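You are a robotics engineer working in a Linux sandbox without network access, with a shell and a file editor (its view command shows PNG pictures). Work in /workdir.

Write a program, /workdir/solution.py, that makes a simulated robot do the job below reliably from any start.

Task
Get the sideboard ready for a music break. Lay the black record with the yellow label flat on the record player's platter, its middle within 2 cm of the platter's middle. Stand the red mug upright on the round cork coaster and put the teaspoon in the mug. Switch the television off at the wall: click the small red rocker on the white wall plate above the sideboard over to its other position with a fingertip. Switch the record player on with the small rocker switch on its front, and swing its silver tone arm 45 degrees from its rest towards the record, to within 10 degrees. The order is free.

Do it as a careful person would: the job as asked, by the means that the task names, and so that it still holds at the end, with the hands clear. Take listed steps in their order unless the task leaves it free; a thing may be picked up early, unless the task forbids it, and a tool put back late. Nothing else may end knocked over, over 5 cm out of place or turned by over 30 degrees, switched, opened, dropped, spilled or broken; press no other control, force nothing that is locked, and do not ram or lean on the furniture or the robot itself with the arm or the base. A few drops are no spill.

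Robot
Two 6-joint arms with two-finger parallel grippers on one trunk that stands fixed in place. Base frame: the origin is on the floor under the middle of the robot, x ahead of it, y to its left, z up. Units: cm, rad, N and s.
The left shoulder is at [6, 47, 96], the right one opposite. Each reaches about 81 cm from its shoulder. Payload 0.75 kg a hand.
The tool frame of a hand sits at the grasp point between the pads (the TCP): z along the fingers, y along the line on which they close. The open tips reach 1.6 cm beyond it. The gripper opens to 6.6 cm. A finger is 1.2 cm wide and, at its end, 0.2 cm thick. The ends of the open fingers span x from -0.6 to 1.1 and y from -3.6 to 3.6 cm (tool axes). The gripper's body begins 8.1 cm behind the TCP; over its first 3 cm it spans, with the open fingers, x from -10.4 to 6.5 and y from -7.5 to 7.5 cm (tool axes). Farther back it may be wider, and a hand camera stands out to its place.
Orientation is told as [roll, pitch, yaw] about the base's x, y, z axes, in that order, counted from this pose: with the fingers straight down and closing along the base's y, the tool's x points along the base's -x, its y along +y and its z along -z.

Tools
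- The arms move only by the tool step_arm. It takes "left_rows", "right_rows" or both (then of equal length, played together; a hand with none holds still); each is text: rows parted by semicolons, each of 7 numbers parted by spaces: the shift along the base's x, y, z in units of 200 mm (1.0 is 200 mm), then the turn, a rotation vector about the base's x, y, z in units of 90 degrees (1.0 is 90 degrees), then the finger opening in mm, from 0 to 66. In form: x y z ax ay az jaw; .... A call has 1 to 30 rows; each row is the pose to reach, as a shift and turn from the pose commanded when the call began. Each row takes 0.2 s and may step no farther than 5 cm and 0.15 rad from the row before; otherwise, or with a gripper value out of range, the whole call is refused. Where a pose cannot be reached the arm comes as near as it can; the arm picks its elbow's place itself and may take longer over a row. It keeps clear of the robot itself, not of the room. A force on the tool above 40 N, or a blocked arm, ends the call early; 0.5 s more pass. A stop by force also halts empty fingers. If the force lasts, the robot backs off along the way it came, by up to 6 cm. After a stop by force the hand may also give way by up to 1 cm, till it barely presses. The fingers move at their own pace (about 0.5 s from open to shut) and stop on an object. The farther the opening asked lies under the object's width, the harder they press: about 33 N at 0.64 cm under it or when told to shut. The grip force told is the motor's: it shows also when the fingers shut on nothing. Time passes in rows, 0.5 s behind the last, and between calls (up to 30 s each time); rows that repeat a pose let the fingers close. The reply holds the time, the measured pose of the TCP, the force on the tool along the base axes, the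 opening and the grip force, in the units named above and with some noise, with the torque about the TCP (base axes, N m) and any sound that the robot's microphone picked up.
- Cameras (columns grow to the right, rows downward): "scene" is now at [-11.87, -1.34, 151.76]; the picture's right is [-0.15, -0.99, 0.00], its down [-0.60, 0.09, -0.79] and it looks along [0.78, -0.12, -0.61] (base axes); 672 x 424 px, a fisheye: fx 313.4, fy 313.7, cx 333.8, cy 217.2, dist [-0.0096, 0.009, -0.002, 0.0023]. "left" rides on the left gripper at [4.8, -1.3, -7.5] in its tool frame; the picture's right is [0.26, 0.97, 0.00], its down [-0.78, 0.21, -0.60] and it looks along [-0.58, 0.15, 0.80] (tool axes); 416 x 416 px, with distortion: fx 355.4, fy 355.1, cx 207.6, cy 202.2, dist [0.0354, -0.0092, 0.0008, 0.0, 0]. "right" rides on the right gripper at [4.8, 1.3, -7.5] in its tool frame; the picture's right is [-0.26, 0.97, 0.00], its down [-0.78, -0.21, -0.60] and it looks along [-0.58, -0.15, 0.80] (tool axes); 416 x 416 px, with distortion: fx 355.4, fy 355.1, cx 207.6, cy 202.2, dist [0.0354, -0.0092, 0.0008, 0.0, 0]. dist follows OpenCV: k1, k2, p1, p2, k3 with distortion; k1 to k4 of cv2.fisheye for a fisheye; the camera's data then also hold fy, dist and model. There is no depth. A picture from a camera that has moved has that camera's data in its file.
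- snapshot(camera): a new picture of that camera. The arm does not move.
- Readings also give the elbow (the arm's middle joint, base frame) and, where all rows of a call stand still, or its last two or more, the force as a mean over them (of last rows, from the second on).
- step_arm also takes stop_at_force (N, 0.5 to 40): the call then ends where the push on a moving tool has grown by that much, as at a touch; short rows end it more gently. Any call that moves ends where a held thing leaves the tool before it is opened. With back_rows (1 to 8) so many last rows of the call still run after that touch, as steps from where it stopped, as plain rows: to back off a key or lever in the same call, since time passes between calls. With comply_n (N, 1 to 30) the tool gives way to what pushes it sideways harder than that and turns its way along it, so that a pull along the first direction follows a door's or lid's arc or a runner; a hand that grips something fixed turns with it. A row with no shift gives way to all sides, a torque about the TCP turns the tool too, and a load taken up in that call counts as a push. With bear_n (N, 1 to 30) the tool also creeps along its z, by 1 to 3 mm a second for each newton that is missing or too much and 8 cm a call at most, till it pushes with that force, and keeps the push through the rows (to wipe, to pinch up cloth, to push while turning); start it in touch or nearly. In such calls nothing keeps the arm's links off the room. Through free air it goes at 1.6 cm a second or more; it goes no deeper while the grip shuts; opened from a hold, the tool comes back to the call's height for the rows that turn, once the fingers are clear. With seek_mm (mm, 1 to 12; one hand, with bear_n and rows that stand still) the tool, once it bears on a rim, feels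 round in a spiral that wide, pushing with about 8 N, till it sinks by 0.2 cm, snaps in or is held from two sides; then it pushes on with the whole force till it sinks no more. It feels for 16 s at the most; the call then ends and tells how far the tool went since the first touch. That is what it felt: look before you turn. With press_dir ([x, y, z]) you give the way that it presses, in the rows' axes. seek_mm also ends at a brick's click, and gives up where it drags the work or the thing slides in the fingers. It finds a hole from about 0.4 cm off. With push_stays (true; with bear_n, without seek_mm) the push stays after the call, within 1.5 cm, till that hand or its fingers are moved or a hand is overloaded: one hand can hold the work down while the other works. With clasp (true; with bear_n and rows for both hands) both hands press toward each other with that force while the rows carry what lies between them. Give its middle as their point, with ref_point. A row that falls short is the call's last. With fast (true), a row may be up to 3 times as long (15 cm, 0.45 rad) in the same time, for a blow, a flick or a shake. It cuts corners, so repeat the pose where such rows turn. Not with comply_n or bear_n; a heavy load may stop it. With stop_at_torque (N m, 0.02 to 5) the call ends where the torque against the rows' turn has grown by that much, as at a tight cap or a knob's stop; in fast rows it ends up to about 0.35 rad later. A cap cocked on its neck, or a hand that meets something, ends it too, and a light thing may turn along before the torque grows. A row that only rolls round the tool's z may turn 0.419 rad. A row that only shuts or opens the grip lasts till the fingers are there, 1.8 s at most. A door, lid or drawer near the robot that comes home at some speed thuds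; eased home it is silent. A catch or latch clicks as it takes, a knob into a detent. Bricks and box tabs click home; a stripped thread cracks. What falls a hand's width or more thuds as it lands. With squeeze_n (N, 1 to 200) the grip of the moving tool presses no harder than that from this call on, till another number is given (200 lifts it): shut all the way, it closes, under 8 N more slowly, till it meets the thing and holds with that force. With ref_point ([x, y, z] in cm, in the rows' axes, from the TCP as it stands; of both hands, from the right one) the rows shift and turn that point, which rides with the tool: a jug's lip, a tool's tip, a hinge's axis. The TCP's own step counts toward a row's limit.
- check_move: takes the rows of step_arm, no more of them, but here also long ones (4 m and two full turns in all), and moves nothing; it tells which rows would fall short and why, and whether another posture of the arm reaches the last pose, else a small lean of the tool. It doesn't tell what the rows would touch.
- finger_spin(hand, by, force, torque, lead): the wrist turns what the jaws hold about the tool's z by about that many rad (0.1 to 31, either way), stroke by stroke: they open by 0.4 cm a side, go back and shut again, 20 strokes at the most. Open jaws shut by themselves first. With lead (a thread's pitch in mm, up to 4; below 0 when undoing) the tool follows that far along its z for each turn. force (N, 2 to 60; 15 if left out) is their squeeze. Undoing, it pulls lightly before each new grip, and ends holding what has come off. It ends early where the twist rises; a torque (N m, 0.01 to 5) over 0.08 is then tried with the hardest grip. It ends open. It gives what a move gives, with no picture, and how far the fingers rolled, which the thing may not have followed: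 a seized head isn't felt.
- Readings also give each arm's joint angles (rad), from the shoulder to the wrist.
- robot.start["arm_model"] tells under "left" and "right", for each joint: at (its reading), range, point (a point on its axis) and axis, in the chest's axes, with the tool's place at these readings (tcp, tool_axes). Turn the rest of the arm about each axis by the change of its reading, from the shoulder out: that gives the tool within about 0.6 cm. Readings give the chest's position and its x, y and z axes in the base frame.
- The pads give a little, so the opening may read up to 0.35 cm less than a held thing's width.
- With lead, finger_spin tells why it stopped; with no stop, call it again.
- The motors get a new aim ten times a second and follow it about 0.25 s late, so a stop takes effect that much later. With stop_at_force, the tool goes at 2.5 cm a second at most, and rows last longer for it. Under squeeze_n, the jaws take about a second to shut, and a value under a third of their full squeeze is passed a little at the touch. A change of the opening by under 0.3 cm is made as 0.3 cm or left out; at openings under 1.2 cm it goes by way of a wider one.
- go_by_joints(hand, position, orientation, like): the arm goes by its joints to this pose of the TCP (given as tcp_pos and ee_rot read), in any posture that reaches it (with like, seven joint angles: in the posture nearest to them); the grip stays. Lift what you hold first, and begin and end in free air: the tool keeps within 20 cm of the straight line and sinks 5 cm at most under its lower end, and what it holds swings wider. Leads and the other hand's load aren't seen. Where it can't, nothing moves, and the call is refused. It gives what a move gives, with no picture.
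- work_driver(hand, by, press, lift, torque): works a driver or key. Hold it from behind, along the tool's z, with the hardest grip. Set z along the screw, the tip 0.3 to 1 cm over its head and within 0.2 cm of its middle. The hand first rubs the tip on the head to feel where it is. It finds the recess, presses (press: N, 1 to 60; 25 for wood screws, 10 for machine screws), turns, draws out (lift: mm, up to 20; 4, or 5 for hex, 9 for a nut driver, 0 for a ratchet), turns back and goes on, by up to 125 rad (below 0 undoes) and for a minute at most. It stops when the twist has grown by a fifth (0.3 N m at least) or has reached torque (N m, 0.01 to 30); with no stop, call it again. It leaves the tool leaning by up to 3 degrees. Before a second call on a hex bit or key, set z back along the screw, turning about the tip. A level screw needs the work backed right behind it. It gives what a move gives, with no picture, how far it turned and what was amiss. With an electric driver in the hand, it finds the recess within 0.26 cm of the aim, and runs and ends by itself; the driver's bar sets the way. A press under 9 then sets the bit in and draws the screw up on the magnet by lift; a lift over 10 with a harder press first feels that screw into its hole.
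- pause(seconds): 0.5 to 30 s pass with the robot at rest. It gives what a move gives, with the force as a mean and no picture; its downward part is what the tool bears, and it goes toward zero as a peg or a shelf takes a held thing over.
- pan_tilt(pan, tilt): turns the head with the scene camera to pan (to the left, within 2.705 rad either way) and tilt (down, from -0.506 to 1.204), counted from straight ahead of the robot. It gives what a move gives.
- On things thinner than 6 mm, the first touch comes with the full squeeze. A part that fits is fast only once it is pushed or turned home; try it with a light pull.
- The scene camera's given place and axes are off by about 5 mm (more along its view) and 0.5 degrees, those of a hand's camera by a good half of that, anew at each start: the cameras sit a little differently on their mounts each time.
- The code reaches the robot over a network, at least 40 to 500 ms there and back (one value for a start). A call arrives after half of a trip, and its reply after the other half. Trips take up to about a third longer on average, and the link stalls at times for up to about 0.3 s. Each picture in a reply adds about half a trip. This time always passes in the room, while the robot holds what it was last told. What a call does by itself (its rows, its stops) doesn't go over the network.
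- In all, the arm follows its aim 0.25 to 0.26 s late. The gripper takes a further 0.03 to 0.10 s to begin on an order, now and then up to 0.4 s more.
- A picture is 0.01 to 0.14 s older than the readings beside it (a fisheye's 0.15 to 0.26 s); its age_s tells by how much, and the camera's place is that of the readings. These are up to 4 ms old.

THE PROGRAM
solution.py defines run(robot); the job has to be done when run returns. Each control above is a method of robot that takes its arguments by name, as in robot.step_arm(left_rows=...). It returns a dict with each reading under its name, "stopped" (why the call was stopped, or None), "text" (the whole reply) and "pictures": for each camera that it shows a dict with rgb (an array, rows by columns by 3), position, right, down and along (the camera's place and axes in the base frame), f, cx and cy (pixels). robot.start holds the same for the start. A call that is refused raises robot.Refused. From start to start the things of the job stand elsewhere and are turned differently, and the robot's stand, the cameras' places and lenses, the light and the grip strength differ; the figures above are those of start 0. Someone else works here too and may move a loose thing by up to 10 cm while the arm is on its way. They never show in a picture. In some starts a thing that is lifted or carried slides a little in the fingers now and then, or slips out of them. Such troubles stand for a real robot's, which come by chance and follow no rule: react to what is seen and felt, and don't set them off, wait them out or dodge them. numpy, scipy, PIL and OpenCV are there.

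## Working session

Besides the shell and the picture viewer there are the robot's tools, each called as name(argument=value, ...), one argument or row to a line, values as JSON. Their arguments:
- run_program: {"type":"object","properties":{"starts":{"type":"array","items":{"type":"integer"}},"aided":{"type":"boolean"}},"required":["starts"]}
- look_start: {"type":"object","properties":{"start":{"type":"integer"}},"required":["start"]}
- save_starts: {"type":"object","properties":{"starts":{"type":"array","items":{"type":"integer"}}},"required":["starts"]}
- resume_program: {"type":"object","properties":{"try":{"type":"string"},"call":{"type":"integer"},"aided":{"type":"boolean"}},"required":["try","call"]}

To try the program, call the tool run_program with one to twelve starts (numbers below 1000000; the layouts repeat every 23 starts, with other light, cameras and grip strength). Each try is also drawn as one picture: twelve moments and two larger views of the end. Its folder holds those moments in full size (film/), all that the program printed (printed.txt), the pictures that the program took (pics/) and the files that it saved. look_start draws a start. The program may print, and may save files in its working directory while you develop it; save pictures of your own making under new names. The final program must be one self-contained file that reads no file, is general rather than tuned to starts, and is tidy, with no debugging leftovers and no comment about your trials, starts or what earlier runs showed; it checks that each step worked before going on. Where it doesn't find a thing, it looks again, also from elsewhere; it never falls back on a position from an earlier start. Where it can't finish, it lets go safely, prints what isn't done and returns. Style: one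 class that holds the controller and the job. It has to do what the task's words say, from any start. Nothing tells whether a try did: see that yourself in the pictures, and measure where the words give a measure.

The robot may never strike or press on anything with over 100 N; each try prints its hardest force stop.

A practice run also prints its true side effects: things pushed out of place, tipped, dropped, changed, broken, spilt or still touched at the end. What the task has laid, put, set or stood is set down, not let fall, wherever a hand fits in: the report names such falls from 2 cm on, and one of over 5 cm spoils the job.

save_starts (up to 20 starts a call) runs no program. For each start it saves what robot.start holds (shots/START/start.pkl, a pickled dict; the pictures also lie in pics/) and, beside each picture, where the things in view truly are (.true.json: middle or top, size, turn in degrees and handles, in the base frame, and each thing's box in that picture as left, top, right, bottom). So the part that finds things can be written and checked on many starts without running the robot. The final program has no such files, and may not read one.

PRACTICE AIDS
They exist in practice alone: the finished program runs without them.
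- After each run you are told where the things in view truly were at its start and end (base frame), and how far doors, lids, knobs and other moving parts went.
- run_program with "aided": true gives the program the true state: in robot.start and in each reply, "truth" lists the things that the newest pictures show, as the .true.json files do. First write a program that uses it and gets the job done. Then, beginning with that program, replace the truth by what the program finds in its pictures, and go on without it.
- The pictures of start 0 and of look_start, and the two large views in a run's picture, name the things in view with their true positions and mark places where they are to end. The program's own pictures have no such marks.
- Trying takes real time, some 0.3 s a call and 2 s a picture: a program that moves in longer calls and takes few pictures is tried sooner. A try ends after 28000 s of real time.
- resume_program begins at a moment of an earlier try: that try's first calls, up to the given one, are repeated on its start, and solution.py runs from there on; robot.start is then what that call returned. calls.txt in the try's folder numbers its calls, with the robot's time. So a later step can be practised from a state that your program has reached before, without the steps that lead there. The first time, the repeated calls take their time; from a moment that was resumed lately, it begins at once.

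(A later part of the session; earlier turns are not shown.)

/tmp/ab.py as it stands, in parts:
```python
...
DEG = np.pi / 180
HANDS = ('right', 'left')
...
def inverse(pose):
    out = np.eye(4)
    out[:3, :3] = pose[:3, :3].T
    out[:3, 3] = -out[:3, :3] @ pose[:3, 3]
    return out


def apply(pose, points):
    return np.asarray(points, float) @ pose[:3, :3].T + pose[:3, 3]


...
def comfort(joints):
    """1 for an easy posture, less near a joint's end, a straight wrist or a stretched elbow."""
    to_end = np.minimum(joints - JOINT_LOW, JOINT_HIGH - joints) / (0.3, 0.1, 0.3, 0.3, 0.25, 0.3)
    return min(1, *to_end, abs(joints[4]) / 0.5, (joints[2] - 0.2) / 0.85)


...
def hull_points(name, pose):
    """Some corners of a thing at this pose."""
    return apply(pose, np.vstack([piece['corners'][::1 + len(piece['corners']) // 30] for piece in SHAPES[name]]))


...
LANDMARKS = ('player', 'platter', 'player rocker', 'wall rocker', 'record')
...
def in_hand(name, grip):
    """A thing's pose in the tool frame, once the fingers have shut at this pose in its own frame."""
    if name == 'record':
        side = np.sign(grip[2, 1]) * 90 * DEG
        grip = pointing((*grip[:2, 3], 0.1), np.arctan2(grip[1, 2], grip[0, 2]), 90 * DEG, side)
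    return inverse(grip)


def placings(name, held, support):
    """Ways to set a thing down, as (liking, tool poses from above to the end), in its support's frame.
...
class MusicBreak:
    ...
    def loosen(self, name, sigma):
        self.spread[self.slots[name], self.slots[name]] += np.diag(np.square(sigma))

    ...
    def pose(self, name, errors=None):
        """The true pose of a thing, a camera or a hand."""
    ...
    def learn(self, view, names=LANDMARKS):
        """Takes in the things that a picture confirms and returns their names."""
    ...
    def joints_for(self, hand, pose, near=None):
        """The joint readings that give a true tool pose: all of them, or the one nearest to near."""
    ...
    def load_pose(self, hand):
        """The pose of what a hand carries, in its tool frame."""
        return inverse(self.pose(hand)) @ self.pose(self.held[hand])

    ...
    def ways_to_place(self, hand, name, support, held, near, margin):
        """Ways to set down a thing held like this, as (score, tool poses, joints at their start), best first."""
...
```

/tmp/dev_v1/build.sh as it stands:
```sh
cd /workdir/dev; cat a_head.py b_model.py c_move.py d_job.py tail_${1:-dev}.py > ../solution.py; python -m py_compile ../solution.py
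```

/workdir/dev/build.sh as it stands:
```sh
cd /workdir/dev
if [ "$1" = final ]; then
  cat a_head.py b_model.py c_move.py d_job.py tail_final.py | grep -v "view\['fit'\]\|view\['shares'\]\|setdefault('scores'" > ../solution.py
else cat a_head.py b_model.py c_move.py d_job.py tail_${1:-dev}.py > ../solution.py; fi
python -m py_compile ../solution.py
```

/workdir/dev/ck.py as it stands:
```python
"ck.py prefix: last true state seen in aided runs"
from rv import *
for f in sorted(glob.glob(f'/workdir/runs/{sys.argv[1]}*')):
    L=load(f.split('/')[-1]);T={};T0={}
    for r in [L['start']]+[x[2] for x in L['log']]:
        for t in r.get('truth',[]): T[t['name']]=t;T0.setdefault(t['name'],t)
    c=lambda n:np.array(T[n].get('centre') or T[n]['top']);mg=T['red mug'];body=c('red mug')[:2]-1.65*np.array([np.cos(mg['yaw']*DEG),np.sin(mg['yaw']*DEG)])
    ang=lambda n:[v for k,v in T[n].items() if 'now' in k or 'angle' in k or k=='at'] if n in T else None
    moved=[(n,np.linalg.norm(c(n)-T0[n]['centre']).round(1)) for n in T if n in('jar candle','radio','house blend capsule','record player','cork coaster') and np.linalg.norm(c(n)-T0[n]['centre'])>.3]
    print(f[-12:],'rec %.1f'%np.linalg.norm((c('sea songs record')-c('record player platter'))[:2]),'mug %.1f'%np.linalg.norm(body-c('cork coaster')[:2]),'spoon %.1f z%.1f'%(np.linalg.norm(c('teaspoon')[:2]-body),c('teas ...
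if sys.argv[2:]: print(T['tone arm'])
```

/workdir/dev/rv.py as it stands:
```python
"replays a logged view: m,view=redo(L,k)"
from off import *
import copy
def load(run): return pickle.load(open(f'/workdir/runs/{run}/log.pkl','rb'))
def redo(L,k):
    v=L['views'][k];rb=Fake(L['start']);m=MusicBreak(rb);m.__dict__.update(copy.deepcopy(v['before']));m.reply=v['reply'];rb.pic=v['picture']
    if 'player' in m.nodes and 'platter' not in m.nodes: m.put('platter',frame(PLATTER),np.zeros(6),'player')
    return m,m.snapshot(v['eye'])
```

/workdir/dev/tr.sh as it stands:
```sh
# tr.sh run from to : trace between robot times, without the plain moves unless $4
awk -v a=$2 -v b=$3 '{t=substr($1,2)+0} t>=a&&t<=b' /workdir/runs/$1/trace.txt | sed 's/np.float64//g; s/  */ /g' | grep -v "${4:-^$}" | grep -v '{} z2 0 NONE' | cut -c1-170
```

run_program(
  starts=[244,254,255,256,257,258,259,260],
  aided=true,
)

```text
start 244: the program ran to its end; ended at 308 s after 188 calls; force stops 2, the hardest at 40 N; side effects: none; picture: runs/022_start244/film.png
truly, at the start (base frame, cm): sea songs record middle [60.0, -31.0, 78.1], turned 90.0 degrees; record player platter top [52.4, 16.0, 76.4], turned 90.0 degrees; red mug middle [39.6, -43.2, 73.5], turned -21.0 degrees; cork coaster middle [61.7, -17.4, 69.3], turned 122.0 degrees; teaspoon middle [48.1, -16.0, 69.3], turned -174.0 degrees; television fused spur switch middle [75.4, -29.3, 96.8], turned to 12.0 degrees (shut -12.0, open 12.0); record player switch middle [38.9, 0.0, 72.4], turned to -12.0 degrees (shut -12.0, open 12.0); tone arm middle [50.9, 0.0, 77.7], turned to 0.0 degrees (shut 0.0, open 55.0); platter middle [52.4, 16.0, 75.8], turned to 0.0 degrees (shut 0.0, open 360.0);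 record player middle [52.4, 12.0, 72.9], turned -90.0 degrees
truly, at the end (base frame, cm): sea songs record middle [52.5, 16.2, 76.5], turned 111.0 degrees; record player platter top [52.4, 16.0, 76.4], turned 48.0 degrees; red mug middle [63.1, -18.2, 74.1], turned -35.0 degrees; cork coaster middle [61.7, -17.4, 69.3], turned 122.0 degrees; teaspoon middle [63.8, -17.5, 76.2], turned 71.0 degrees; television fused spur switch middle [75.4, -29.3, 96.8], turned to -12.0 degrees (shut -12.0, open 12.0); record player switch middle [38.9, 0.0, 72.4], turned to 12.0 degrees (shut -12.0, open 12.0); tone arm middle [53.9, 7.1, 77.7], turned to 45.2 degrees (shut 0.0, open 55.0); television button middle [70.9, -64.0, 110.5], slid to -0.0 (shut 0.0, open 0.2); volume dial middle [47.4, -59.0, 73.5], turned to 0.0 degrees (shut 0.0, open 240.0); tuning dial middle [47.4, -65.0, 73.5], turned to 0.0 degrees (shut 0.0, open 270.0); house blend capsule middle [40.0, -58.0, 70.3], turned 90.0 degrees; radio middle [54.4, -56.0, 85.5], turned -90.0 degrees
truly, parts that move: television fused spur switch turns from -12 (shut) to 12 (open) degrees: 12 at the start, -12 to 12 on the way, -12 at the end; record player switch turns from -12 (shut) to 12 (open) degrees: -12 at the start, -12 to 12 on the way, 12 at the end; tone arm turns from 0 (shut) to 55 (open) degrees: 0 at the start, 0 to 45.2 on the way, 45.2 at the end; platter turns from 0 (shut) to 360 (open) degrees: 0 at the start, -2305.3 to 2.6 on the way, -2305.3 at the end; volume dial turns from 0 (shut) to 240 (open) degrees: 0 at the start, 0 to 0 on the way, 0 at the end; tuning dial turns from 0 (shut) to 270 (open) degrees: 0 at the start, 0 to 0 on the way, 0 at the end; television button slides from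 0 (shut) to 2 (open) mm: -0 at the start, -0 to -0 on the way, -0 at the end; right games cupboard door turns from 0 (shut) to 95 (open) degrees: 0 at the start, 0 to 0 on the way, 0 at the end
Trouble: there is no way to set the mug down
Trouble: the right arm was stopped in row 5 (right hand): the force on the tool passed its limit at 40 N (the readings are from after the stop); the commanded pose is now the measured one
Trouble: the right arm was stopped in row 7 (right hand): the force on the tool passed its limit at 40 N (the readings are from after the stop); the commanded pose is now the measured one

start 254: the program ran to its end; ended at 285 s after 165 calls; force stops 0; side effects: none; picture: runs/022_start254/film.png
truly, at the start (base frame, cm): sea songs record middle [65.0, -36.0, 78.1], turned 90.0 degrees; record player platter top [57.4, 11.0, 76.4], turned 90.0 degrees; red mug middle [48.8, -35.6, 73.5], turned -68.0 degrees; cork coaster middle [61.9, -19.8, 69.3], turned 51.0 degrees; teaspoon middle [45.6, -20.9, 69.3], turned -75.0 degrees; television fused spur switch middle [80.4, -34.3, 96.8], turned to 12.0 degrees (shut -12.0, open 12.0); record player switch middle [43.9, -5.0, 72.4], turned to -12.0 degrees (shut -12.0, open 12.0); tone arm middle [55.9, -5.0, 77.7], turned to 0.0 degrees (shut 0.0, open 55.0); platter middle [57.4, 11.0, 75.8], turned to 0.0 degrees (shut 0.0, open 360.0); record player middle [57.4, 7.0, 72.9], turned -90.0 degrees
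truly, at the end (base frame, cm): sea songs record middle [58.1, 11.6, 76.5], turned -3.0 degrees; record player platter top [57.4, 11.0, 76.4], turned -69.0 degrees; red mug middle [63.1, -20.7, 74.1], turned -35.0 degrees; cork coaster middle [61.9, -19.8, 69.3], turned 51.0 degrees; teaspoon middle [63.2, -18.1, 76.3], turned 145.0 degrees; television fused spur switch middle [80.4, -34.3, 96.8], turned to -12.0 degrees (shut -12.0, open 12.0); tone arm middle [59.0, 2.2, 77.7], turned to 46.2 degrees (shut 0.0, open 55.0); house blend capsule middle [45.0, -63.0, 70.3], turned 90.0 degrees; volume dial middle [52.4, -64.0, 73.5], turned to 0.0 degrees (shut 0.0, open 240.0)
truly, parts that move: television fused spur switch turns from -12 (shut) to 12 (open) degrees: 12 at the start, -12 to 12 on the way, -12 at the end; record player switch turns from -12 (shut) to 12 (open) degrees: -12 at the start, -12 to 12 on the way, 12 at the end; tone arm turns from 0 (shut) to 55 (open) degrees: 0 at the start, 0 to 46.3 on the way, 46.2 at the end; platter turns from 0 (shut) to 360 (open) degrees: 0 at the start, -1975.5 to 1.7 on the way, -1975.5 at the end; volume dial turns from 0 (shut) to 240 (open) degrees: 0 at the start, 0 to 0 on the way, 0 at the end; tuning dial turns from 0 (shut) to 270 (open) degrees: 0 at the start, 0 to 0 on the way, 0 at the end; left games cupboard door turns from 0 (shut) to 95 (open) degrees: 0 at the start, 0 to 0 on the way, 0 at the end; record drawer slides from 0 (shut) to 300 (open) mm: 0 at the start, 0 to 0 on the way, 0 at the end
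Trouble: the mug is no longer where it was

start 255: the program ran to its end; ended at 489 s after 230 calls; force stops 0; side effects: none; picture: runs/022_start255/film.png
truly, at the start (base frame, cm): sea songs record middle [60.0, -11.0, 78.1], turned 90.0 degrees; record player platter top [52.4, 36.0, 76.4], turned 90.0 degrees; red mug middle [38.6, -29.3, 73.5], turned -176.0 degrees; cork coaster middle [62.3, 8.1, 69.3], turned 82.0 degrees; teaspoon middle [44.4, -7.4, 69.3], turned 23.0 degrees; record player switch middle [38.9, 20.0, 72.4], turned to -12.0 degrees (shut -12.0, open 12.0); tone arm middle [50.9, 20.0, 77.7], turned to 0.0 degrees (shut 0.0, open 55.0); tuning dial middle [47.4, -45.0, 73.5], turned to 0.0 degrees (shut 0.0, open 270.0); platter middle [52.4, 36.0, 75.8], turned to 0.0 degrees (shut 0.0, open 360.0); record player middle [52.4, 32.0, 72.9], turned -90.0 degrees
truly, at the end (base frame, cm): sea songs record middle [52.5, 35.7, 76.5], turned -172.0 degrees; record player platter top [52.4, 36.0, 76.4], turned 155.0 degrees; red mug middle [63.6, 9.4, 74.1], turned 37.0 degrees; cork coaster middle [62.3, 8.1, 69.3], turned 82.0 degrees; teaspoon middle [63.6, 7.0, 76.0], turned 36.0 degrees; record player switch middle [38.9, 20.0, 72.4], turned to 12.0 degrees (shut -12.0, open 12.0); tone arm middle [53.8, 27.0, 77.7], turned to 44.6 degrees (shut 0.0, open 55.0); tuning dial middle [47.4, -45.0, 73.5], turned to 0.0 degrees (shut 0.0, open 270.0)
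truly, parts that move: record player switch turns from -12 (shut) to 12 (open) degrees: -12 at the start, -12 to 12 on the way, 12 at the end; tone arm turns from 0 (shut) to 55 (open) degrees: 0 at the start, 0 to 44.6 on the way, 44.6 at the end; tuning dial turns from 0 (shut) to 270 (open) degrees: 0 at the start, 0 to 0 on the way, 0 at the end; platter turns from 0 (shut) to 360 (open) degrees: 0 at the start, -3196.8 to 0 on the way, -3196.8 at the end; volume dial turns from 0 (shut) to 240 (open) degrees: 0 at the start, 0 to 0 on the way, 0 at the end; left games cupboard door turns from 0 (shut) to 95 (open) degrees: 0 at the start, 0 to 0 on the way, 0 at the end; record drawer slides from 0 (shut) to 300 (open) mm: 0 at the start, 0 to 0 on the way, 0 at the end; right games cupboard door turns from 0 (shut) to 95 (open) degrees: 0 at the start, 0 to 0 on the way, 0 at the end

start 256: the program ran to its end; ended at 309 s after 169 calls; force stops 0; side effects: none; picture: runs/022_start256/film.png
truly, at the start (base frame, cm): sea songs record middle [60.0, -31.0, 78.1], turned 90.0 degrees; record player platter top [52.4, 16.0, 76.4], turned 90.0 degrees; red mug middle [39.5, -50.4, 73.5], turned -7.0 degrees; cork coaster middle [51.9, -11.9, 69.3], turned 4.0 degrees; teaspoon middle [44.8, -25.1, 69.3], turned -52.0 degrees; television fused spur switch middle [75.4, -29.3, 96.8], turned to 12.0 degrees (shut -12.0, open 12.0); record player switch middle [38.9, 0.0, 72.4], turned to -12.0 degrees (shut -12.0, open 12.0); tone arm middle [50.9, 0.0, 77.7], turned to 0.0 degrees (shut 0.0, open 55.0); platter middle [52.4, 16.0, 75.8], turned to 0.0 degrees (shut 0.0, open 360.0); record player middle [52.4, 12.0, 72.9], turned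 -90.0 degrees
truly, at the end (base frame, cm): sea songs record middle [53.1, 16.0, 76.5], turned -41.0 degrees; record player platter top [52.4, 16.0, 76.4], turned -109.0 degrees; red mug middle [53.3, -11.3, 74.1], turned 14.0 degrees; cork coaster middle [51.9, -11.9, 69.3], turned 4.0 degrees; teaspoon middle [52.2, -9.8, 76.1], turned 163.0 degrees; television fused spur switch middle [75.4, -29.3, 96.8], turned to -12.0 degrees (shut -12.0, open 12.0); record player switch middle [38.9, 0.0, 72.4], turned to 12.0 degrees (shut -12.0, open 12.0); tone arm middle [53.9, 7.1, 77.7], turned to 45.4 degrees (shut 0.0, open 55.0); television button middle [70.9, -64.0, 110.5], slid to -0.0 (shut 0.0, open 0.2); volume dial middle [47.4, -59.0, 73.5], turned to 0.0 degrees (shut 0.0, open 240.0); house blend capsule middle [40.0, -58.0, 70.3], turned 90.0 degrees; tuning dial middle [47.4, -65.0, 73.5], turned to 0.0 degrees (shut 0.0, open 270.0); radio middle [54.4, -56.0, 85.5], turned -90.0 degrees
truly, parts that move: television fused spur switch turns from -12 (shut) to 12 (open) degrees: 12 at the start, -12 to 12 on the way, -12 at the end; record player switch turns from -12 (shut) to 12 (open) degrees: -12 at the start, -12 to 12 on the way, 12 at the end; tone arm turns from 0 (shut) to 55 (open) degrees: 0 at the start, 0 to 45.4 on the way, 45.4 at the end; platter turns from 0 (shut) to 360 (open) degrees: 0 at the start, -2354.3 to 0 on the way, -2354.3 at the end; volume dial turns from 0 (shut) to 240 (open) degrees: 0 at the start, 0 to 0 on the way, 0 at the end; tuning dial turns from 0 (shut) to 270 (open) degrees: 0 at the start, 0 to 0 on the way, 0 at the end; television button slides from 0 (shut) to 2 (open) mm: -0 at the start, -0 to -0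 on the way, -0 at the end; left games cupboard door turns from 0 (shut) to 95 (open) degrees: 0 at the start, 0 to 0 on the way, 0 at the end

start 257: the program ran to its end; ended at 338 s after 166 calls; force stops 0; side effects: none; picture: runs/022_start257/film.png
truly, at the start (base frame, cm): sea songs record middle [60.0, -31.0, 78.1], turned 90.0 degrees; record player platter top [52.4, 16.0, 76.4], turned 90.0 degrees; red mug middle [40.2, -45.8, 73.5], turned 53.0 degrees; cork coaster middle [51.6, -15.5, 69.3], turned -157.0 degrees; teaspoon middle [44.8, -27.3, 69.3], turned -113.0 degrees; television fused spur switch middle [75.4, -29.3, 96.8], turned to 12.0 degrees (shut -12.0, open 12.0); record player switch middle [38.9, 0.0, 72.4], turned to -12.0 degrees (shut -12.0, open 12.0); tone arm middle [50.9, 0.0, 77.7], turned to 0.0 degrees (shut 0.0, open 55.0); platter middle [52.4, 16.0, 75.8], turned to 0.0 degrees (shut 0.0, open 360.0); record player middle [52.4, 12.0, 72.9], turned -90.0 degrees
truly, at the end (base frame, cm): sea songs record middle [53.0, 15.5, 76.5], turned -62.0 degrees; record player platter top [52.4, 16.0, 76.4], turned -122.0 degrees; red mug middle [52.6, -14.3, 74.1], turned 59.0 degrees; cork coaster middle [51.6, -15.5, 69.3], turned -158.0 degrees; record player switch middle [38.9, 0.0, 72.4], turned to 12.0 degrees (shut -12.0, open 12.0); tone arm middle [53.9, 7.0, 77.7], turned to 45.0 degrees (shut 0.0, open 55.0); television button middle [70.9, -64.0, 110.5], slid to -0.0 (shut 0.0, open 0.2); volume dial middle [47.4, -59.0, 73.5], turned to 0.0 degrees (shut 0.0, open 240.0); house blend capsule middle [40.0, -58.0, 70.3], turned 90.0 degrees; tuning dial middle [47.4, -65.0, 73.5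], turned to 0.0 degrees (shut 0.0, open 270.0); radio middle [54.4, -56.0, 85.5], turned -90.0 degrees
truly, parts that move: television fused spur switch turns from -12 (shut) to 12 (open) degrees: 12 at the start, -12 to 12 on the way, -12 at the end; record player switch turns from -12 (shut) to 12 (open) degrees: -12 at the start, -12 to 12 on the way, 12 at the end; tone arm turns from 0 (shut) to 55 (open) degrees: 0 at the start, 0 to 45 on the way, 45 at the end; platter turns from 0 (shut) to 360 (open) degrees: 0 at the start, -2512.3 to 3.3 on the way, -2512.3 at the end; volume dial turns from 0 (shut) to 240 (open) degrees: 0 at the start, 0 to 0 on the way, 0 at the end; tuning dial turns from 0 (shut) to 270 (open) degrees: 0 at the start, 0 to 0 on the way, 0 at the end; television button slides from 0 (shut) to 2 (open) mm: -0 at the start, -0 to -0 on the way, -0 at the end; left games cupboard door turns from 0 (shut) to 95 (open) degrees: 0 at the start, 0 to 0 on the way, 0 at the end

start 258: the program ran to its end; ended at 293 s after 170 calls; force stops 1, the hardest at 40 N; side effects: none; picture: runs/022_start258/film.png
truly, at the start (base frame, cm): sea songs record middle [60.0, -31.0, 78.1], turned 90.0 degrees; record player platter top [52.4, 16.0, 76.4], turned 90.0 degrees; red mug middle [41.5, -46.3, 73.5], turned -91.0 degrees; cork coaster middle [52.3, -14.7, 69.3], turned 147.0 degrees; teaspoon middle [40.9, -35.1, 69.3], turned -98.0 degrees; television fused spur switch middle [75.4, -29.3, 96.8], turned to 12.0 degrees (shut -12.0, open 12.0); record player switch middle [38.9, 0.0, 72.4], turned to -12.0 degrees (shut -12.0, open 12.0); tone arm middle [50.9, 0.0, 77.7], turned to 0.0 degrees (shut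 0.0, open 55.0); radio middle [54.4, -56.0, 85.5], turned -90.0 degrees; jar candle middle [60.0, -31.0, 73.5], turned 90.0 degrees; volume dial middle [47.4, -59.0, 73.5], turned to 0.0 degrees (shut 0.0, open 240.0); platter middle [52.4, 16.0, 75.8], turned to 0.0 degrees (shut 0.0, open 360.0); record player middle [52.4, 12.0, 72.9], turned -90.0 degrees; house blend capsule middle [40.0, -58.0, 70.3], turned 90.0 degrees; tuning dial middle [47.4, -65.0, 73.5], turned to 0.0 degrees (shut 0.0, open 270.0)
truly, at the end (base frame, cm): sea songs record middle [52.0, 16.1, 76.5], turned 177.0 degrees; record player platter top [52.4, 16.0, 76.4], turned 118.0 degrees; red mug middle [53.5, -15.7, 74.1], turned -51.0 degrees; cork coaster middle [52.3, -14.7, 69.3], turned 147.0 degrees; teaspoon middle [53.4, -12.8, 76.1], turned 144.0 degrees; television fused spur switch middle [75.4, -29.3, 96.8], turned to -12.0 degrees (shut -12.0, open 12.0); record player switch middle [38.9, 0.0, 72.4], turned to 12.0 degrees (shut -12.0, open 12.0); tone arm middle [53.8, 7.0, 77.7], turned to 44.7 degrees (shut 0.0, open 55.0); television button middle [70.9, -64.0, 110.5], slid to -0.0 (shut 0.0, open 0.2); volume dial middle [47.4, -59.0, 73.5], turned to 0.0 degrees (shut 0.0, open 240.0); tuning dial middle [47.4, -65.0, 73.5], turned to 0.0 degrees (shut 0.0, open 270.0); house blend capsule middle [40.0, -58.0, 70.3], turned 90.0 degrees; radio middle [54.4, -56.0, 85.5], turned -90.0 degrees
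truly, parts that move: television fused spur switch turns from -12 (shut) to 12 (open) degrees: 12 at the start, -12 to 12 on the way, -12 at the end; record player switch turns from -12 (shut) to 12 (open) degrees: -12 at the start, -12 to 12 on the way, 12 at the end; tone arm turns from 0 (shut) to 55 (open) degrees: 0 at the start, 0 to 44.7 on the way, 44.7 at the end; volume dial turns from 0 (shut) to 240 (open) degrees: 0 at the start, 0 to 0 on the way, 0 at the end; platter turns from 0 (shut) to 360 (open) degrees: 0 at the start, -2173.7 to 5.5 on the way, -2173.7 at the end; tuning dial turns from 0 (shut) to 270 (open) degrees: 0 at the start, 0 to 0 on the way, 0 at the end; television button slides from 0 (shut) to 2 (open) mm: -0 at the start, -0 to -0 on the way, -0 at the end; right games cupboard door turns from 0 (shut) to 95 (open) degrees: 0 at the start, 0 to 0 on the way, 0 at the end

start 259: the program ran to its end; ended at 277 s after 177 calls; force stops 0; side effects: none; picture: runs/022_start259/film.png
truly, at the start (base frame, cm): sea songs record middle [65.0, -31.0, 78.1], turned 90.0 degrees; record player platter top [57.4, 16.0, 76.4], turned 90.0 degrees; red mug middle [46.8, -41.7, 73.5], turned -88.0 degrees; cork coaster middle [58.3, -15.3, 69.3], turned 39.0 degrees; teaspoon middle [45.8, -26.6, 69.3], turned 3.0 degrees; television fused spur switch middle [80.4, -29.3, 96.8], turned to 12.0 degrees (shut -12.0, open 12.0); record player switch middle [43.9, 0.0, 72.4], turned to -12.0 degrees (shut -12.0, open 12.0); tone arm middle [55.9, 0.0, 77.7], turned to 0.0 degrees (shut 0.0, open 55.0); platter middle [57.4, 16.0, 75.8], turned to 0.0 degrees (shut 0.0, open 360.0)
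truly, at the end (base frame, cm): sea songs record middle [57.5, 16.0, 76.5], turned -88.0 degrees; record player platter top [57.4, 16.0, 76.4], turned -158.0 degrees; red mug middle [59.9, -15.9, 74.1], turned -27.0 degrees; cork coaster middle [58.3, -15.3, 69.3], turned 39.0 degrees; teaspoon middle [60.3, -15.5, 76.0], turned 81.0 degrees; record player switch middle [43.9, 0.0, 72.4], turned to 12.0 degrees (shut -12.0, open 12.0); tone arm middle [58.8, 7.0, 77.7], turned to 44.8 degrees (shut 0.0, open 55.0); house blend capsule middle [45.0, -58.0, 70.3], turned 90.0 degrees; volume dial middle [52.4, -59.0, 73.5], turned to 0.0 degrees (shut 0.0, open 240.0); tuning dial middle [52.4, -65.0, 73.5], turned to 0.0 degrees (shut 0.0, open 270.0)
truly, parts that move: television fused spur switch turns from -12 (shut) to 12 (open) degrees: 12 at the start, -12 to 12 on the way, -12 at the end; record player switch turns from -12 (shut) to 12 (open) degrees: -12 at the start, -12 to 12 on the way, 12 at the end; tone arm turns from 0 (shut) to 55 (open) degrees: 0 at the start, 0 to 44.8 on the way, 44.8 at the end; platter turns from 0 (shut) to 360 (open) degrees: 0 at the start, -3411.9 to 0 on the way, -3411.9 at the end; volume dial turns from 0 (shut) to 240 (open) degrees: 0 at the start, 0 to 0 on the way, 0 at the end; tuning dial turns from 0 (shut) to 270 (open) degrees: 0 at the start, 0 to 0 on the way, 0 at the end; left games cupboard door turns from 0 (shut) to 95 (open) degrees: 0 at the start, 0 to 0 on the way, 0 at the end; record drawer slides from 0 (shut) to 300 (open) mm: 0 at the start, 0 to 0 on the way, 0 at the end

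start 260: the program ran to its end; ended at 338 s after 205 calls; force stops 0; side effects: none; picture: runs/022_start260/film.png
truly, at the start (base frame, cm): sea songs record middle [65.0, -31.0, 78.1], turned 90.0 degrees; record player platter top [57.4, 16.0, 76.4], turned 90.0 degrees; red mug middle [45.0, -46.4, 73.5], turned -134.0 degrees; cork coaster middle [63.4, -13.6, 69.3], turned -66.0 degrees; teaspoon middle [45.8, -29.2, 69.3], turned 39.0 degrees; record player switch middle [43.9, 0.0, 72.4], turned to -12.0 degrees (shut -12.0, open 12.0); tone arm middle [55.9, 0.0, 77.7], turned to 0.0 degrees (shut 0.0, open 55.0); platter middle [57.4, 16.0, 75.8], turned to 0.0 degrees (shut 0.0, open 360.0); record player middle [57.4, 12.0, 72.9], turned -90.0 degrees
truly, at the end (base frame, cm): sea songs record middle [57.6, 15.9, 76.5], turned -33.0 degrees; record player platter top [57.4, 16.0, 76.4], turned -96.0 degrees; red mug middle [63.7, -15.4, 74.1], turned -75.0 degrees; cork coaster middle [63.6, -13.5, 69.3], turned -66.0 degrees; teaspoon middle [65.1, -13.7, 76.1], turned 91.0 degrees; record player switch middle [43.9, 0.0, 72.4], turned to 12.0 degrees (shut -12.0, open 12.0); tone arm middle [58.5, 6.7, 77.7], turned to 42.5 degrees (shut 0.0, open 55.0); house blend capsule middle [45.0, -58.0, 70.3], turned 90.0 degrees; volume dial middle [52.4, -59.0, 73.5], turned to 0.0 degrees (shut 0.0, open 240.0); tuning dial middle [52.4, -65.0, 73.5], turned to 0.0 degrees (shut 0.0, open 270.0)
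truly, parts that move: record player switch turns from -12 (shut) to 12 (open) degrees: -12 at the start, -12 to 12 on the way, 12 at the end; tone arm turns from 0 (shut) to 55 (open) degrees: 0 at the start, 0 to 45 on the way, 42.5 at the end; platter turns from 0 (shut) to 360 (open) degrees: 0 at the start, -3663.4 to 2.2 on the way, -3663.4 at the end; volume dial turns from 0 (shut) to 240 (open) degrees: 0 at the start, 0 to 0 on the way, 0 at the end; tuning dial turns from 0 (shut) to 270 (open) degrees: 0 at the start, 0 to 0 on the way, 0 at the end; left games cupboard door turns from 0 (shut) to 95 (open) degrees: 0 at the start, 0 to 0 on the way, 0 at the end; record drawer slides from 0 (shut) to 300 (open) mm: 0 at the start, 0 to 0 on the way, 0 at the end; right games cupboard door turns from 0 (shut) to 95 (open) degrees: 0 at the start, 0 to 0 on the way, 0 at the end
Trouble: the fingers missed the tone arm's pin
```

```bash
cd /workdir/dev; export OMP_NUM_THREADS=1 OPENBLAS_NUM_THREADS=1; sh build.sh final; python ck.py 022; for r in 244 255 258 260; do echo "== $r"; grep ">> \(set_down\|push_record\|pick\|set_aside\|swing\|press_rocker\|search\)\|!!\|stopped" ../runs/022_start$r/trace.txt | sed 's/  */ /g' | cut -c1-120; done
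```

```text
022_start244 rec 0.2 mug 0.2 spoon 2.1 z76.2 [-12.0] [12.0] [45.2] []
022_start254 rec 0.9 mug 0.2 spoon 2.2 z76.3 [-12.0] [12.0] [46.2] []
022_start255 rec 0.4 mug 0.3 spoon 1.9 z76.0 [-12.0] [12.0] [44.6] []
022_start256 rec 0.7 mug 0.3 spoon 2.0 z76.1 [-12.0] [12.0] [45.4] []
022_start257 rec 0.8 mug 0.3 spoon 2.0 z76.1 [-12.0] [12.0] [45.0] []
022_start258 rec 0.4 mug 0.3 spoon 1.9 z76.1 [-12.0] [12.0] [44.7] []
022_start259 rec 0.1 mug 0.2 spoon 1.9 z76.0 [-12.0] [12.0] [44.8] []
022_start260 rec 0.3 mug 0.4 spoon 1.8 z76.1 [-12.0] [12.0] [42.5] []
== 244
[0] >> search player wall plate record radio
[34] >> pick record right
[56] >> set_down record platter right
[88] >> pick mug right
[101] >> set_down mug coaster right
[101] !! RuntimeError('there is no way to set the mug down')
[105] 43 step r [ 35.46 -42.52 77.94] jaw 0.32 F [4.3, 0.0, 1.7] stopped in row 5 (right hand): the force on the tool pa
[108] 44 step r [ 35.15 -42.82 77.82] jaw 0.32 F [6.0, -2.0, 0.0] stopped in row 7 (right hand): the force on the tool p
[119] >> pick mug right
[132] >> set_down mug coaster right
[162] >> pick spoon right
[176] >> set_down spoon mug right
[213] >> press_rocker wall rocker -1.0
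[226] 92 step r [ 74.42 -29.45 98.15] jaw 0.0 F [0.3, 0.1, 0.3] stopped in row 11 (right hand): the force on the tool ch
[253] >> swing_tone_arm 0.008726646259971648
[278] >> press_rocker player rocker 1.0
== 255
[0] >> search player wall plate record radio
[48] >> pick record left
[77] >> set_down record platter left
[113] >> set_aside mug
[118] >> pick mug right
[139] >> set_down mug free spot right
[177] >> pick mug left
[197] >> set_down mug coaster left
[233] >> set_aside spoon
[238] >> pick spoon right
[258] >> set_down spoon free spot right
[300] >> pick spoon left
[323] >> set_down spoon mug left
[376] >> press_rocker wall rocker -1.0
[390] 131 step r [ 74.11 -10.05 98.02] jaw 0.0 F [-6.0, -2.5, 0.7] stopped in row 12 (right hand): the force on the tool
[420] >> swing_tone_arm -0.008726646259971648
[449] >> press_rocker player rocker 1.0
[472] 160 step l [38.64 19.61 71.78] jaw 0.0 F [5.2, -5.8, -3.5] stopped in row 30 (left hand): the force on the tool ch
== 258
[0] >> search player wall plate record radio
[34] >> pick record right
[56] >> set_down record platter right
[88] >> pick mug right
[109] >> set_down mug coaster right
[137] >> pick spoon right
[154] >> set_down spoon mug right
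[192] >> press_rocker wall rocker -1.0
[206] 79 step r [ 74.15 -29.13 98.21] jaw 0.0 F [-3.2, -0.4, 0.1] stopped in row 14 (right hand): the force on the tool 
[236] >> swing_tone_arm 0.017453292519943295
[263] >> press_rocker player rocker 1.0
== 260
[0] >> search player wall plate record radio
[36] >> pick record right
[53] >> set_down record platter right
[84] >> pick mug right
[98] >> set_down mug coaster right
[125] >> pick mug right
[139] >> set_down mug coaster right
[162] >> pick spoon right
[179] >> set_down spoon mug right
[215] >> press_rocker wall rocker -1.0
[230] 97 step r [ 78.72 -29.14 98.38] jaw 0.0 F [-4.0, 0.7, 0.1] stopped in row 11 (right hand): the force on the tool c
[260] >> swing_tone_arm -0.008726646259971648
[269] !! RuntimeError("the fingers missed the tone arm's pin")
[277] >> swing_tone_arm 0.06981317007977318
[301] >> press_rocker player rocker 1.0
[319] 140 step r [42.38 0.71 71.8 ] jaw 0.0 F [1.9, 3.2, -1.7] stopped in row 20 (right hand): the force on the tool cha
```

```bash
cd /workdir/dev; sh tr.sh 022_start244 86 134 'find\|in_sight' | cut -c1-135; echo; sh tr.sh 022_start258 200 210 'view' | cut -c1-170; echo; sh tr.sh 022_start260 104 126 'in_sight' | cut -c1-120; echo;  sh tr.sh 022_start260 258 288 'in_sight' | cut -c1-120
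```

```text
[88] 35 go_b r [ 40.81 -43.49 97.09] jaw 6.6 F [17.5, 1.9, -0.2] 
[88] view 20 right {'mug': 0.96} z2 1 ok
[88] turn 20 red 340.0 0.43
[88] >> pick mug right
[93] 36 go_b r [ 34.98 -43.58 83.98] jaw 6.6 F [12.4, 0.7, -3.6] 
[93] view 21 right {'player rocker': 0.6, 'mug': 0.77} z2 2 ok
[94] 37 step r [ 34.93 -43.62 84.03] jaw 3.6 F [10.5, 1.5, -3.6] 
[96] 38 step r [ 35.18 -42.95 80.77] jaw 3.6 F [0.9, -1.4, 6.4] 
[96] glide err [-0.13 -0.01 0.03] rot 0.4
[96] view 22 right {'player rocker': 0.6, 'mug': 0.75} z2 0 ok
[98] 39 step r [ 35.11 -42.72 76.92] jaw 3.6 F [2.6, -1.1, 5.5] 
[98] glide err [-0.22 0.06 -0.07] rot 0.3
[99] 40 step r [ 34.98 -42.64 76.87] jaw 3.6 F [8.4, 1.4, -7.5] 
[99] glide err [-0.13 0.08 -0.05] rot 0.3
[100] 41 step r [ 35.01 -42.63 76.91] jaw 0.32 F [10.1, 0.4, 0.2] 
[101] 42 step r [ 35.3 -42.96 79.91] jaw 0.36 F [-0.5, -0.5, -14.1] 
[101] glide err [-0.03 -0.18 -0.08] rot 0.4
[101] >> holds right
[101] view 23 right {'mug': 0.69} z2 3 ok
[101] << holds True
[101] >> set_down mug coaster right
[101] !! RuntimeError('there is no way to set the mug down')
[101] >> holds right
[101] view 24 right {'mug': 0.71} z2 2 ok
[101] << holds True
[105] 43 step r [ 35.46 -42.52 77.94] jaw 0.32 F [4.3, 0.0, 1.7] stopped in row 5 (right hand): the force on the tool passed its limit 
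[105] >> holds right
[105] view 25 right {'mug': 0.6} z2 1 ok
[105] << holds True
[108] 44 step r [ 35.15 -42.82 77.82] jaw 0.32 F [6.0, -2.0, 0.0] stopped in row 7 (right hand): the force on the tool passed its limit
[108] >> holds right
[108] view 26 right {'mug': 0.62} z2 0 ok
[108] << holds True
[110] 45 step r [ 35.21 -42.8 77.76] jaw 0.36 F [-8.0, -5.2, 38.6] 
[110] glide err [-0.12 -0.03 0.77] rot 0.1
[112] 46 step r [ 35.21 -42.78 77.77] jaw 3.44 F [5.8, -1.6, -1.0] 
[115] 47 step r [ 35.15 -43.25 85.75] jaw 3.44 F [-2.8, 1.6, -9.1] 
[115] glide err [-0.02 0.05 0.03] rot 0.4
[117] 48 step r [ 35.14 -43.27 85.79] jaw 6.6 F [2.0, -0.2, 1.6] 
[117] >> stand_mug
[117] >> inspect mug
[119] 49 go_b r [ 38.74 -41.65 96.86] jaw 6.6 F [-11.9, -5.7, -4.3] 
[119] view 27 right {'mug': 0.11} z2 15 NONE
[119] view 27 right {'mug': 0.91} z2 0 ok
[119] turn 27 red 335.0 0.51
[119] >> pick mug right
[123] 50 go_b r [ 35.37 -43.71 84.01] jaw 6.6 F [3.8, 1.2, 7.7] 
[123] view 28 right {'player rocker': 0.6, 'mug': 0.76} z2 1 ok
[125] 51 step r [ 35.35 -43.72 84. ] jaw 3.6 F [1.1, -0.7, 6.3] 
[126] 52 step r [ 35.48 -43.15 80.81] jaw 3.6 F [4.3, -1.2, 6.7] 
[126] glide err [ 0.05 -0.06 0.06] rot 0.3
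[126] view 29 right {'player rocker': 0.65, 'mug': 0.7} z2 0 ok
[129] 53 step r [ 35.42 -42.88 77.07] jaw 3.6 F [4.8, -1.9, 5.9] 
[129] glide err [-0.05 0.07 0.08] rot 0.6
[130] 54 step r [ 35.44 -42.72 77.03] jaw 3.6 F [3.7, -0.4, 2.9] 
[130] glide err [ 0.02 0.15 -0.04] rot 0.4
[130] 55 step r [ 35.31 -42.66 77.02] jaw 0.32 F [-2.3, 0.3, 2.0] 
[132] 56 step r [ 35.19 -43.09 79.69] jaw 0.32 F [-2.0, 0.0, -15.0] 
[132] glide err [-0.28 -0.14 -0.31] rot 0.9
[132] >> holds right
[132] view 30 right {'mug': 0.88} z2 2 ok
[132] << holds True
[132] >> set_down mug coaster right

[200] 76 step r [ 70.2 -28.7 100.6] jaw 0.0 F [16.3, 9.0, -4.3] 
[201] 77 step r [ 71.87 -28.94 98.1 ] jaw 0.0 F [-19.2, -7.8, 3.2] 
[201] glide err [-0.08 0.08 -0.01] rot 0.3
[203] 78 step r [ 73.34 -29. 98.15] jaw 0.0 F [-22.1, -7.8, 1.9] 
[203] glide err [-0.01 0.01 0.05] rot 0.2
[206] 79 step r [ 74.15 -29.13 98.21] jaw 0.0 F [-3.2, -0.4, 0.1] stopped in row 14 (right hand): the force on the tool passed its limit at 40 N (the readings are from af
[208] 80 step r [ 72.04 -28.96 97.65] jaw 0.0 F [23.8, 10.8, -6.2] 
[208] glide err [ 0.09 0.05 -0.45] rot 0.5
[209] 81 step r [ 70.09 -28.41 100.64] jaw 0.0 F [21.2, 9.2, -4.3] 
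[209] glide err [0.01 0.11 0.02] rot 0.3
[210] 82 step r [ 70.04 -28.4 100.61] jaw 6.59 F [19.0, 9.1, -5.6] 
[210] >> rocker_lean wall rocker

[108] 43 step r [ 52.79 -24.5 79.64] jaw 0.68 F [-15.7, -10.1, 2.7] 
[112] 44 step r [ 62.17 -17.63 79.65] jaw 0.68 F [-24.1, -16.5, 1.3] 
[112] glide err [-0.16 -0.15 -0.64] rot 0.9
[113] 45 step r [ 62.32 -17.53 80.04] jaw 0.68 F [25.8, 18.6, -10.4] 
[113] glide err [-0.01 -0.05 -0.25] rot 0.2
[113] >> holds right
[113] view 23 right {'mug': 0.86} z2 2 ok
[113] << holds True
[113] view 24 scene {'player': 1.0, 'player rocker': 1.0, 'wall rocker': 1.0, 'record': 0.74} z2 1 ok
[115] 46 step r [ 62.4 -17.53 78.44] jaw 0.68 F [-22.4, -14.3, 4.7] 
[115] glide err [-0.06 -0.12 0.33] rot 0.1
[116] 47 step r [ 62.55 -17.44 78.42] jaw 0.68 F [-17.6, -11.1, 5.3] 
[116] glide err [ 0.09 -0.03 0.31] rot 0.2
[118] 48 step r [ 62.93 -17.24 78.28] jaw 0.72 F [-17.1, -11.4, 14.4] 
[118] glide err [0.47 0.17 1.57] rot 1.6
[120] 49 step r [ 63.04 -17.27 78.4 ] jaw 3.42 F [-1.1, -1.7, 1.5] 
[122] 50 step r [ 61.59 -16.75 86.76] jaw 3.42 F [22.8, 15.9, -5.4] 
[122] glide err [0.16 0.09 0.85] rot 1.2
[123] 51 step r [ 61.43 -16.79 86.73] jaw 6.61 F [23.1, 17.8, -2.6] 
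[123] >> stand_mug
[123] >> inspect mug
[125] 52 go_b r [ 58.25 -15.71 97.17] jaw 6.61 F [19.0, 13.8, 0.8] 
[125] view 25 right {'player': 1.0} z2 2 ok
[125] view 25 right {'mug': 0.9} z2 2 ok
[125] find 25 mug True score 0.40 [ 65.86 -14.58 69.6 ] 0
[125] turn 25 red 275.0 0.51
[125] view 25 right {'coaster': 0.02} z2 0 NONE
[125] view 25 right {'coaster': 0.11} z2 0 NONE
[125] view 25 right {'coaster': 0.0} z2 0 NONE
[125] find 25 coaster False score 0.16
[125] >> pick mug right

[258] 109 go_b r [ 29.76 -57.25 111.27] jaw 6.57 F [10.3, -2.2, 7.0] 
[260] 110 go_b l [43.9 11.62 95.5 ] jaw 6.61 F [-12.3, 14.2, -2.0] 
[260] view 47 left {'player': 0.83, 'wall rocker': 1.0, 'record': 0.84} z2 4 ok
[260] turn 47 white 0.5 0.80
[260] << tone_arm_angle -0.008726646259971648
[260] >> swing_tone_arm -0.008726646259971648
[263] 111 go_b l [49.09 1.63 85.72] jaw 6.61 F [-15.4, 15.9, 1.1] 
[263] view 48 left {'player': 0.85} z2 0 ok
[264] 112 step l [49.23 1.39 85.68] jaw 3.0 F [-10.5, 10.9, 3.4] 
[266] 113 step l [50.63 0.32 82.21] jaw 3.0 F [-17.6, 17.1, 3.5] 
[266] glide err [-0.03 0.08 -0.07] rot 0.7
[267] 114 step l [50.85 0.2 80.44] jaw 3.0 F [-13.8, 15.1, 4.9] 
[267] glide err [ 0.2 -0.04 0.16] rot 0.5
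[268] 115 step l [50.65 0.4 79.99] jaw 3.04 F [7.4, -5.0, 4.3] 
[268] glide err [-0. 0.16 -0.29] rot 0.1
[269] 116 step l [50.86 0.71 79.94] jaw 2.74 F [5.9, -1.5, 4.0] 
[269] !! RuntimeError("the fingers missed the tone arm's pin")
[271] 117 step l [51. 0.81 79.96] jaw 2.62 F [6.8, -6.7, 1.0] 
[273] 118 step l [49.99 1.74 87.91] jaw 2.58 F [19.1, -19.0, -4.9] 
[273] glide err [ 0.07 -0.1 0.34] rot 0.4
[275] 119 step l [49.97 1.76 87.89] jaw 6.57 F [6.4, -5.6, 1.2] 
[275] >> tone_arm_angle
[277] 120 go_b l [48.62 10.1 99.07] jaw 6.57 F [-1.9, 0.7, -8.3] 
[277] view 49 left {'player': 0.96, 'record': 0.79} z2 3 ok
[277] turn 49 white -4.0 0.72
[277] << tone_arm_angle 0.06981317007977318
[277] >> swing_tone_arm 0.06981317007977318
[279] 121 go_b l [49.21 2.9 85.69] jaw 6.57 F [4.8, -3.6, 5.8] 
[279] view 50 left {'player': 0.93} z2 0 ok
[281] 122 step l [49.19 2.79 85.47] jaw 3.0 F [4.1, -4.9, 4.5] 
[282] 123 step l [50.57 1.23 82.5 ] jaw 3.0 F [-16.9, 16.4, 3.5] 
[282] glide err [-0.11 -0.23 0.22] rot 0.6
[283] 124 step l [50.88 1.45 82.19] jaw 3.0 F [-19.3, 18.3, 1.3] 
[283] glide err [ 0.19 -0.01 -0.09] rot 0.2
[284] 125 step l [50.72 1.54 80.49] jaw 3.0 F [2.1, -2.2, 6.2] 
[284] glide err [0.04 0.08 0.21] rot 0.1
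[286] 126 step l [50.53 1.23 80.5 ] jaw 0.76 F [-6.2, 4.8, 5.0] 
```

```bash
cd /workdir/dev; export OMP_NUM_THREADS=1 OPENBLAS_NUM_THREADS=1; python - <<'E'
from rv import *
L=load('022_start244')
for k in (23,24,25,26,30):
    m,v=redo(L,k);m.learn(v,(*LANDMARKS,'mug'));grip,level=m.taken_from
    P=m.pose('mug');T=[t for t in L['views'][k]['reply'].get('truth',[]) if t['name']=='red mug']
    print(k,'mug',P[:3,3],'tilt %.1f'%(np.arccos(P[2,2])/DEG),'sunk %.2f'%(level-hull_points('mug',grip@m.load_pose('right'))[:,2].min()),[(t['centre'],t['tilt'],t['foot_top_z']) for t in T],
      'ways',[len(m.ways_to_place('right','mug','coaster',m.load_pose('right'),m.joints['right'],g)) for g in (0.4,0.2,0.05)], 'planned',len(m.ways_to_place('right','mug','coaster',in_hand('mug',inverse(m.measured['mug'])@grip),m.joints['right'],1.0)))
    if k==23:
        for lk,st in placings('mug',m.load_pose('right'),'coaster'):
            ps=[m.pose('coaster')@p for p in st];js=m.joints_for('right',ps[-1])
            if js: print('   ',[(round(comfort(j),2),j.round(2)) for j in js][:1])
E
```

```text
23 mug [ 38.78 -43.38  71.68] tilt 3.7 sunk 0.33 [([39.7, -43.6, 75.1], 3, [70.3, 79.9])] ways [0, 0, 0] planned 4
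24 mug [ 38.72 -42.98  71.75] tilt 6.7 sunk 0.42 [([39.7, -43.6, 75.1], 3, [70.3, 79.9])] ways [0, 0, 0] planned 4
25 mug [ 38.9  -42.57  70.1 ] tilt 6.1 sunk 0.12 [([39.9, -43.3, 73.5], 0, [69.0, 78.0])] ways [3, 3, 3] planned 4
26 mug [ 38.69 -43.03  70.01] tilt 5.4 sunk -0.00 [([39.6, -43.7, 73.5], 0, [69.0, 78.0])] ways [0, 0, 2] planned 4
30 mug [ 38.72 -44.7   71.37] tilt 2.8 sunk 0.30 [([39.3, -44.5, 76.0], 2, [71.3, 80.7])] ways [6, 6, 7] planned 5
```

```bash
cd /workdir/dev; export OMP_NUM_THREADS=1 OPENBLAS_NUM_THREADS=1; cat > ms1.py <<'E'
"in-hand mug fits against truth"
from rv import *
import re
D=[]
for f in sorted(glob.glob('/workdir/runs/0[12]*/trace.txt')):
    run=f.split('/')[-2]
    if run[:3]<'017': continue
    L=load(run);seen=set()
    for k,v in enumerate(L['views']):
        b=v['before']
        if v['eye'] in HANDS and b['held'][v['eye']]=='mug':
            T=[t for t in v['reply'].get('truth',[]) if t['name']=='red mug']
            D.append(dict(run=run,k=k,v={x:v[x] for x in('eye','picture','reply','before')},T=T[0] if T else None,
              start={**L['start'],'pictures':{e:{**p,'rgb':None} for e,p in L['start']['pictures'].items()}}))
pickle.dump(D,open('ms.pkl','wb'));print(len(D))
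E
python ms1.py; cat > ms2.py <<'E'
from rv import *
D=pickle.load(open('ms.pkl','rb'))
def one(o,extra):
    m,v=redo(dict(start=o['start'],views=[o['v']]),0);m.loosen('mug',extra);ok=m.learn(v,(*LANDMARKS,'mug'));P=m.pose('mug')
    pts=hull_points('mug',P);T=o['T']
    if not T: return 'n/a',np.nan,np.nan
    dz=pts[:,2].min()-T['foot_top_z'][0];body=np.array(T['centre'][:2])-1.65*np.array([np.cos(T['yaw']*DEG),np.sin(T['yaw']*DEG)])
    dxy=np.linalg.norm(apply(P,(0,0,4.5))[:2]-body)
    return '%.2f dz%5.1f xy%.1f t%2.0f'%(v['shares'].get('mug',0),dz,dxy,np.arccos(P[2,2])/DEG),dz,dxy
if __name__=='__main__':
    R=[]
    for o in D:
        r=[one(o,e) for e in ([0]*6,[0,0,.7,0,0,0],[.4,.4,1.1,0,0,0])];R.append([[x[1],x[2]] for x in r])
        if np.nanmax(abs(np.array(R[-1])[:,0]))>.7: print(o['run'][:3],o['run'][9:],o['k'],'tilt',o['T']['tilt'],' | '.join(x[0] for x in r),flush=True)
    R=np.array(R);print(len(R),'rms dz',np.sqrt(np.nanmean(R[...,0]**2,0)),'xy',np.nanmean(R[...,1],0))
E
time python ms2.py 2>&1 | grep -v Warn
```

```text
139
017 118 19 tilt 3 0.81 dz  0.6 xy0.3 t 2 | 0.80 dz  0.6 xy0.2 t 2 | 0.80 dz  0.7 xy0.2 t 2
017 118 20 tilt 2 0.77 dz  0.7 xy0.2 t 1 | 0.77 dz  0.7 xy0.2 t 1 | 0.81 dz  1.2 xy0.2 t 2
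017 217 21 tilt 1 0.79 dz  0.6 xy0.5 t 3 | 0.75 dz  0.7 xy0.6 t 3 | 0.69 dz -0.1 xy0.2 t 0
017 217 23 tilt 0 0.82 dz  0.7 xy0.6 t 3 | 0.91 dz  0.9 xy0.7 t 5 | 0.74 dz -2.0 xy0.4 t11
017 217 26 tilt 2 0.76 dz  0.4 xy0.5 t 1 | 0.71 dz  0.3 xy0.5 t 1 | 0.70 dz  0.7 xy0.7 t 1
017 232 23 tilt 3 0.82 dz  0.8 xy1.0 t 2 | 0.79 dz  1.0 xy1.0 t 0 | 0.77 dz  1.1 xy1.1 t 1
018 217 21 tilt 1 0.74 dz -0.8 xy0.2 t 3 | 0.74 dz -0.9 xy0.3 t 3 | 0.76 dz  0.0 xy0.2 t 0
018 217 22 tilt 3 0.96 dz  0.0 xy0.3 t 3 | 1.00 dz  0.1 xy0.3 t 4 | 0.75 dz -1.7 xy0.5 t 7
018 221 23 tilt 1 0.72 dz -0.0 xy0.4 t 1 | 0.71 dz -0.7 xy0.6 t 3 | 0.67 dz -1.3 xy0.7 t 4
018 224 23 tilt 5 0.76 dz -0.6 xy0.4 t 3 | 0.83 dz -0.8 xy0.4 t 3 | 0.89 dz -1.0 xy0.6 t 4
018 226 23 tilt 4 1.00 dz  0.9 xy0.5 t 2 | 1.00 dz  1.0 xy0.6 t 3 | 1.00 dz  1.0 xy0.6 t 2
018 226 24 tilt 5 0.79 dz  1.3 xy0.4 t 0 | 0.79 dz  1.4 xy0.4 t 0 | 0.79 dz  1.4 xy0.4 t 0
018 229 24 tilt 3 0.59 dz  0.9 xy0.7 t 3 | 0.55 dz  1.3 xy0.8 t 2 | 0.68 dz  1.3 xy0.9 t 0
018 230 23 tilt 12 0.83 dz  2.1 xy2.1 t 0 | 0.83 dz  2.3 xy2.2 t 1 | 0.83 dz  2.4 xy2.3 t 1
018 230 24 tilt 12 0.90 dz  2.2 xy0.8 t 0 | 0.90 dz  2.2 xy0.8 t 1 | 0.86 dz  2.3 xy0.8 t 1
018 234 60 tilt 4 0.30 dz  0.3 xy1.5 t 0 | 0.41 dz  0.3 xy1.5 t 0 | 0.52 dz  0.7 xy0.9 t 3
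019 228 23 tilt 2 0.50 dz -0.4 xy0.8 t 2 | 0.89 dz -0.5 xy1.0 t 3 | 0.86 dz -0.8 xy1.1 t 3
019 234 22 tilt 3 0.88 dz  0.8 xy0.4 t 1 | 1.00 dz  0.9 xy0.4 t 0 | 0.94 dz  0.9 xy0.5 t 1
019 241 22 tilt 5 0.81 dz  0.7 xy0.7 t 1 | 0.84 dz  0.7 xy0.7 t 1 | 0.81 dz  0.8 xy0.8 t 1
021 250 25 tilt 4 0.96 dz  0.9 xy0.5 t 2 | 0.84 dz  0.9 xy0.5 t 3 | 0.96 dz  1.0 xy0.4 t 2
022 244 23 tilt 3 0.69 dz  1.2 xy0.9 t 4 | 0.62 dz  0.2 xy0.8 t 2 | 0.72 dz -0.0 xy1.1 t 2
022 244 24 tilt 3 0.71 dz  1.1 xy0.7 t 7 | 0.66 dz  0.7 xy0.8 t 5 | 0.57 dz -0.1 xy0.8 t 4
022 244 25 tilt 0 0.60 dz  0.8 xy0.6 t 6 | 0.59 dz  0.9 xy0.6 t 7 | 0.53 dz  0.9 xy0.5 t 9
022 244 26 tilt 0 0.62 dz  0.7 xy0.7 t 5 | 0.64 dz  0.8 xy0.7 t 5 | 0.61 dz -0.6 xy1.0 t 2
022 255 23 tilt 2 0.80 dz  0.9 xy0.6 t 1 | 0.77 dz  0.9 xy0.7 t 2 | 0.80 dz  1.0 xy0.7 t 2
022 257 23 tilt 7 0.56 dz -0.4 xy0.2 t 6 | 0.56 dz -0.9 xy0.2 t 5 | 0.68 dz -0.1 xy0.2 t 5
022 260 21 tilt 13 0.33 dz  1.2 xy0.8 t 0 | 0.42 dz  1.2 xy0.8 t 0 | 0.82 dz  2.2 xy1.2 t 4
022 260 23 tilt 13 0.86 dz  2.0 xy1.2 t 2 | 0.79 dz  2.2 xy1.2 t 2 | 0.86 dz  2.3 xy1.3 t 1
139 rms dz [0.51 0.56 0.63] xy [0.78 0.78 0.78]
real	3m15.532s
user	3m11.867s
sys	0m3.573s
```

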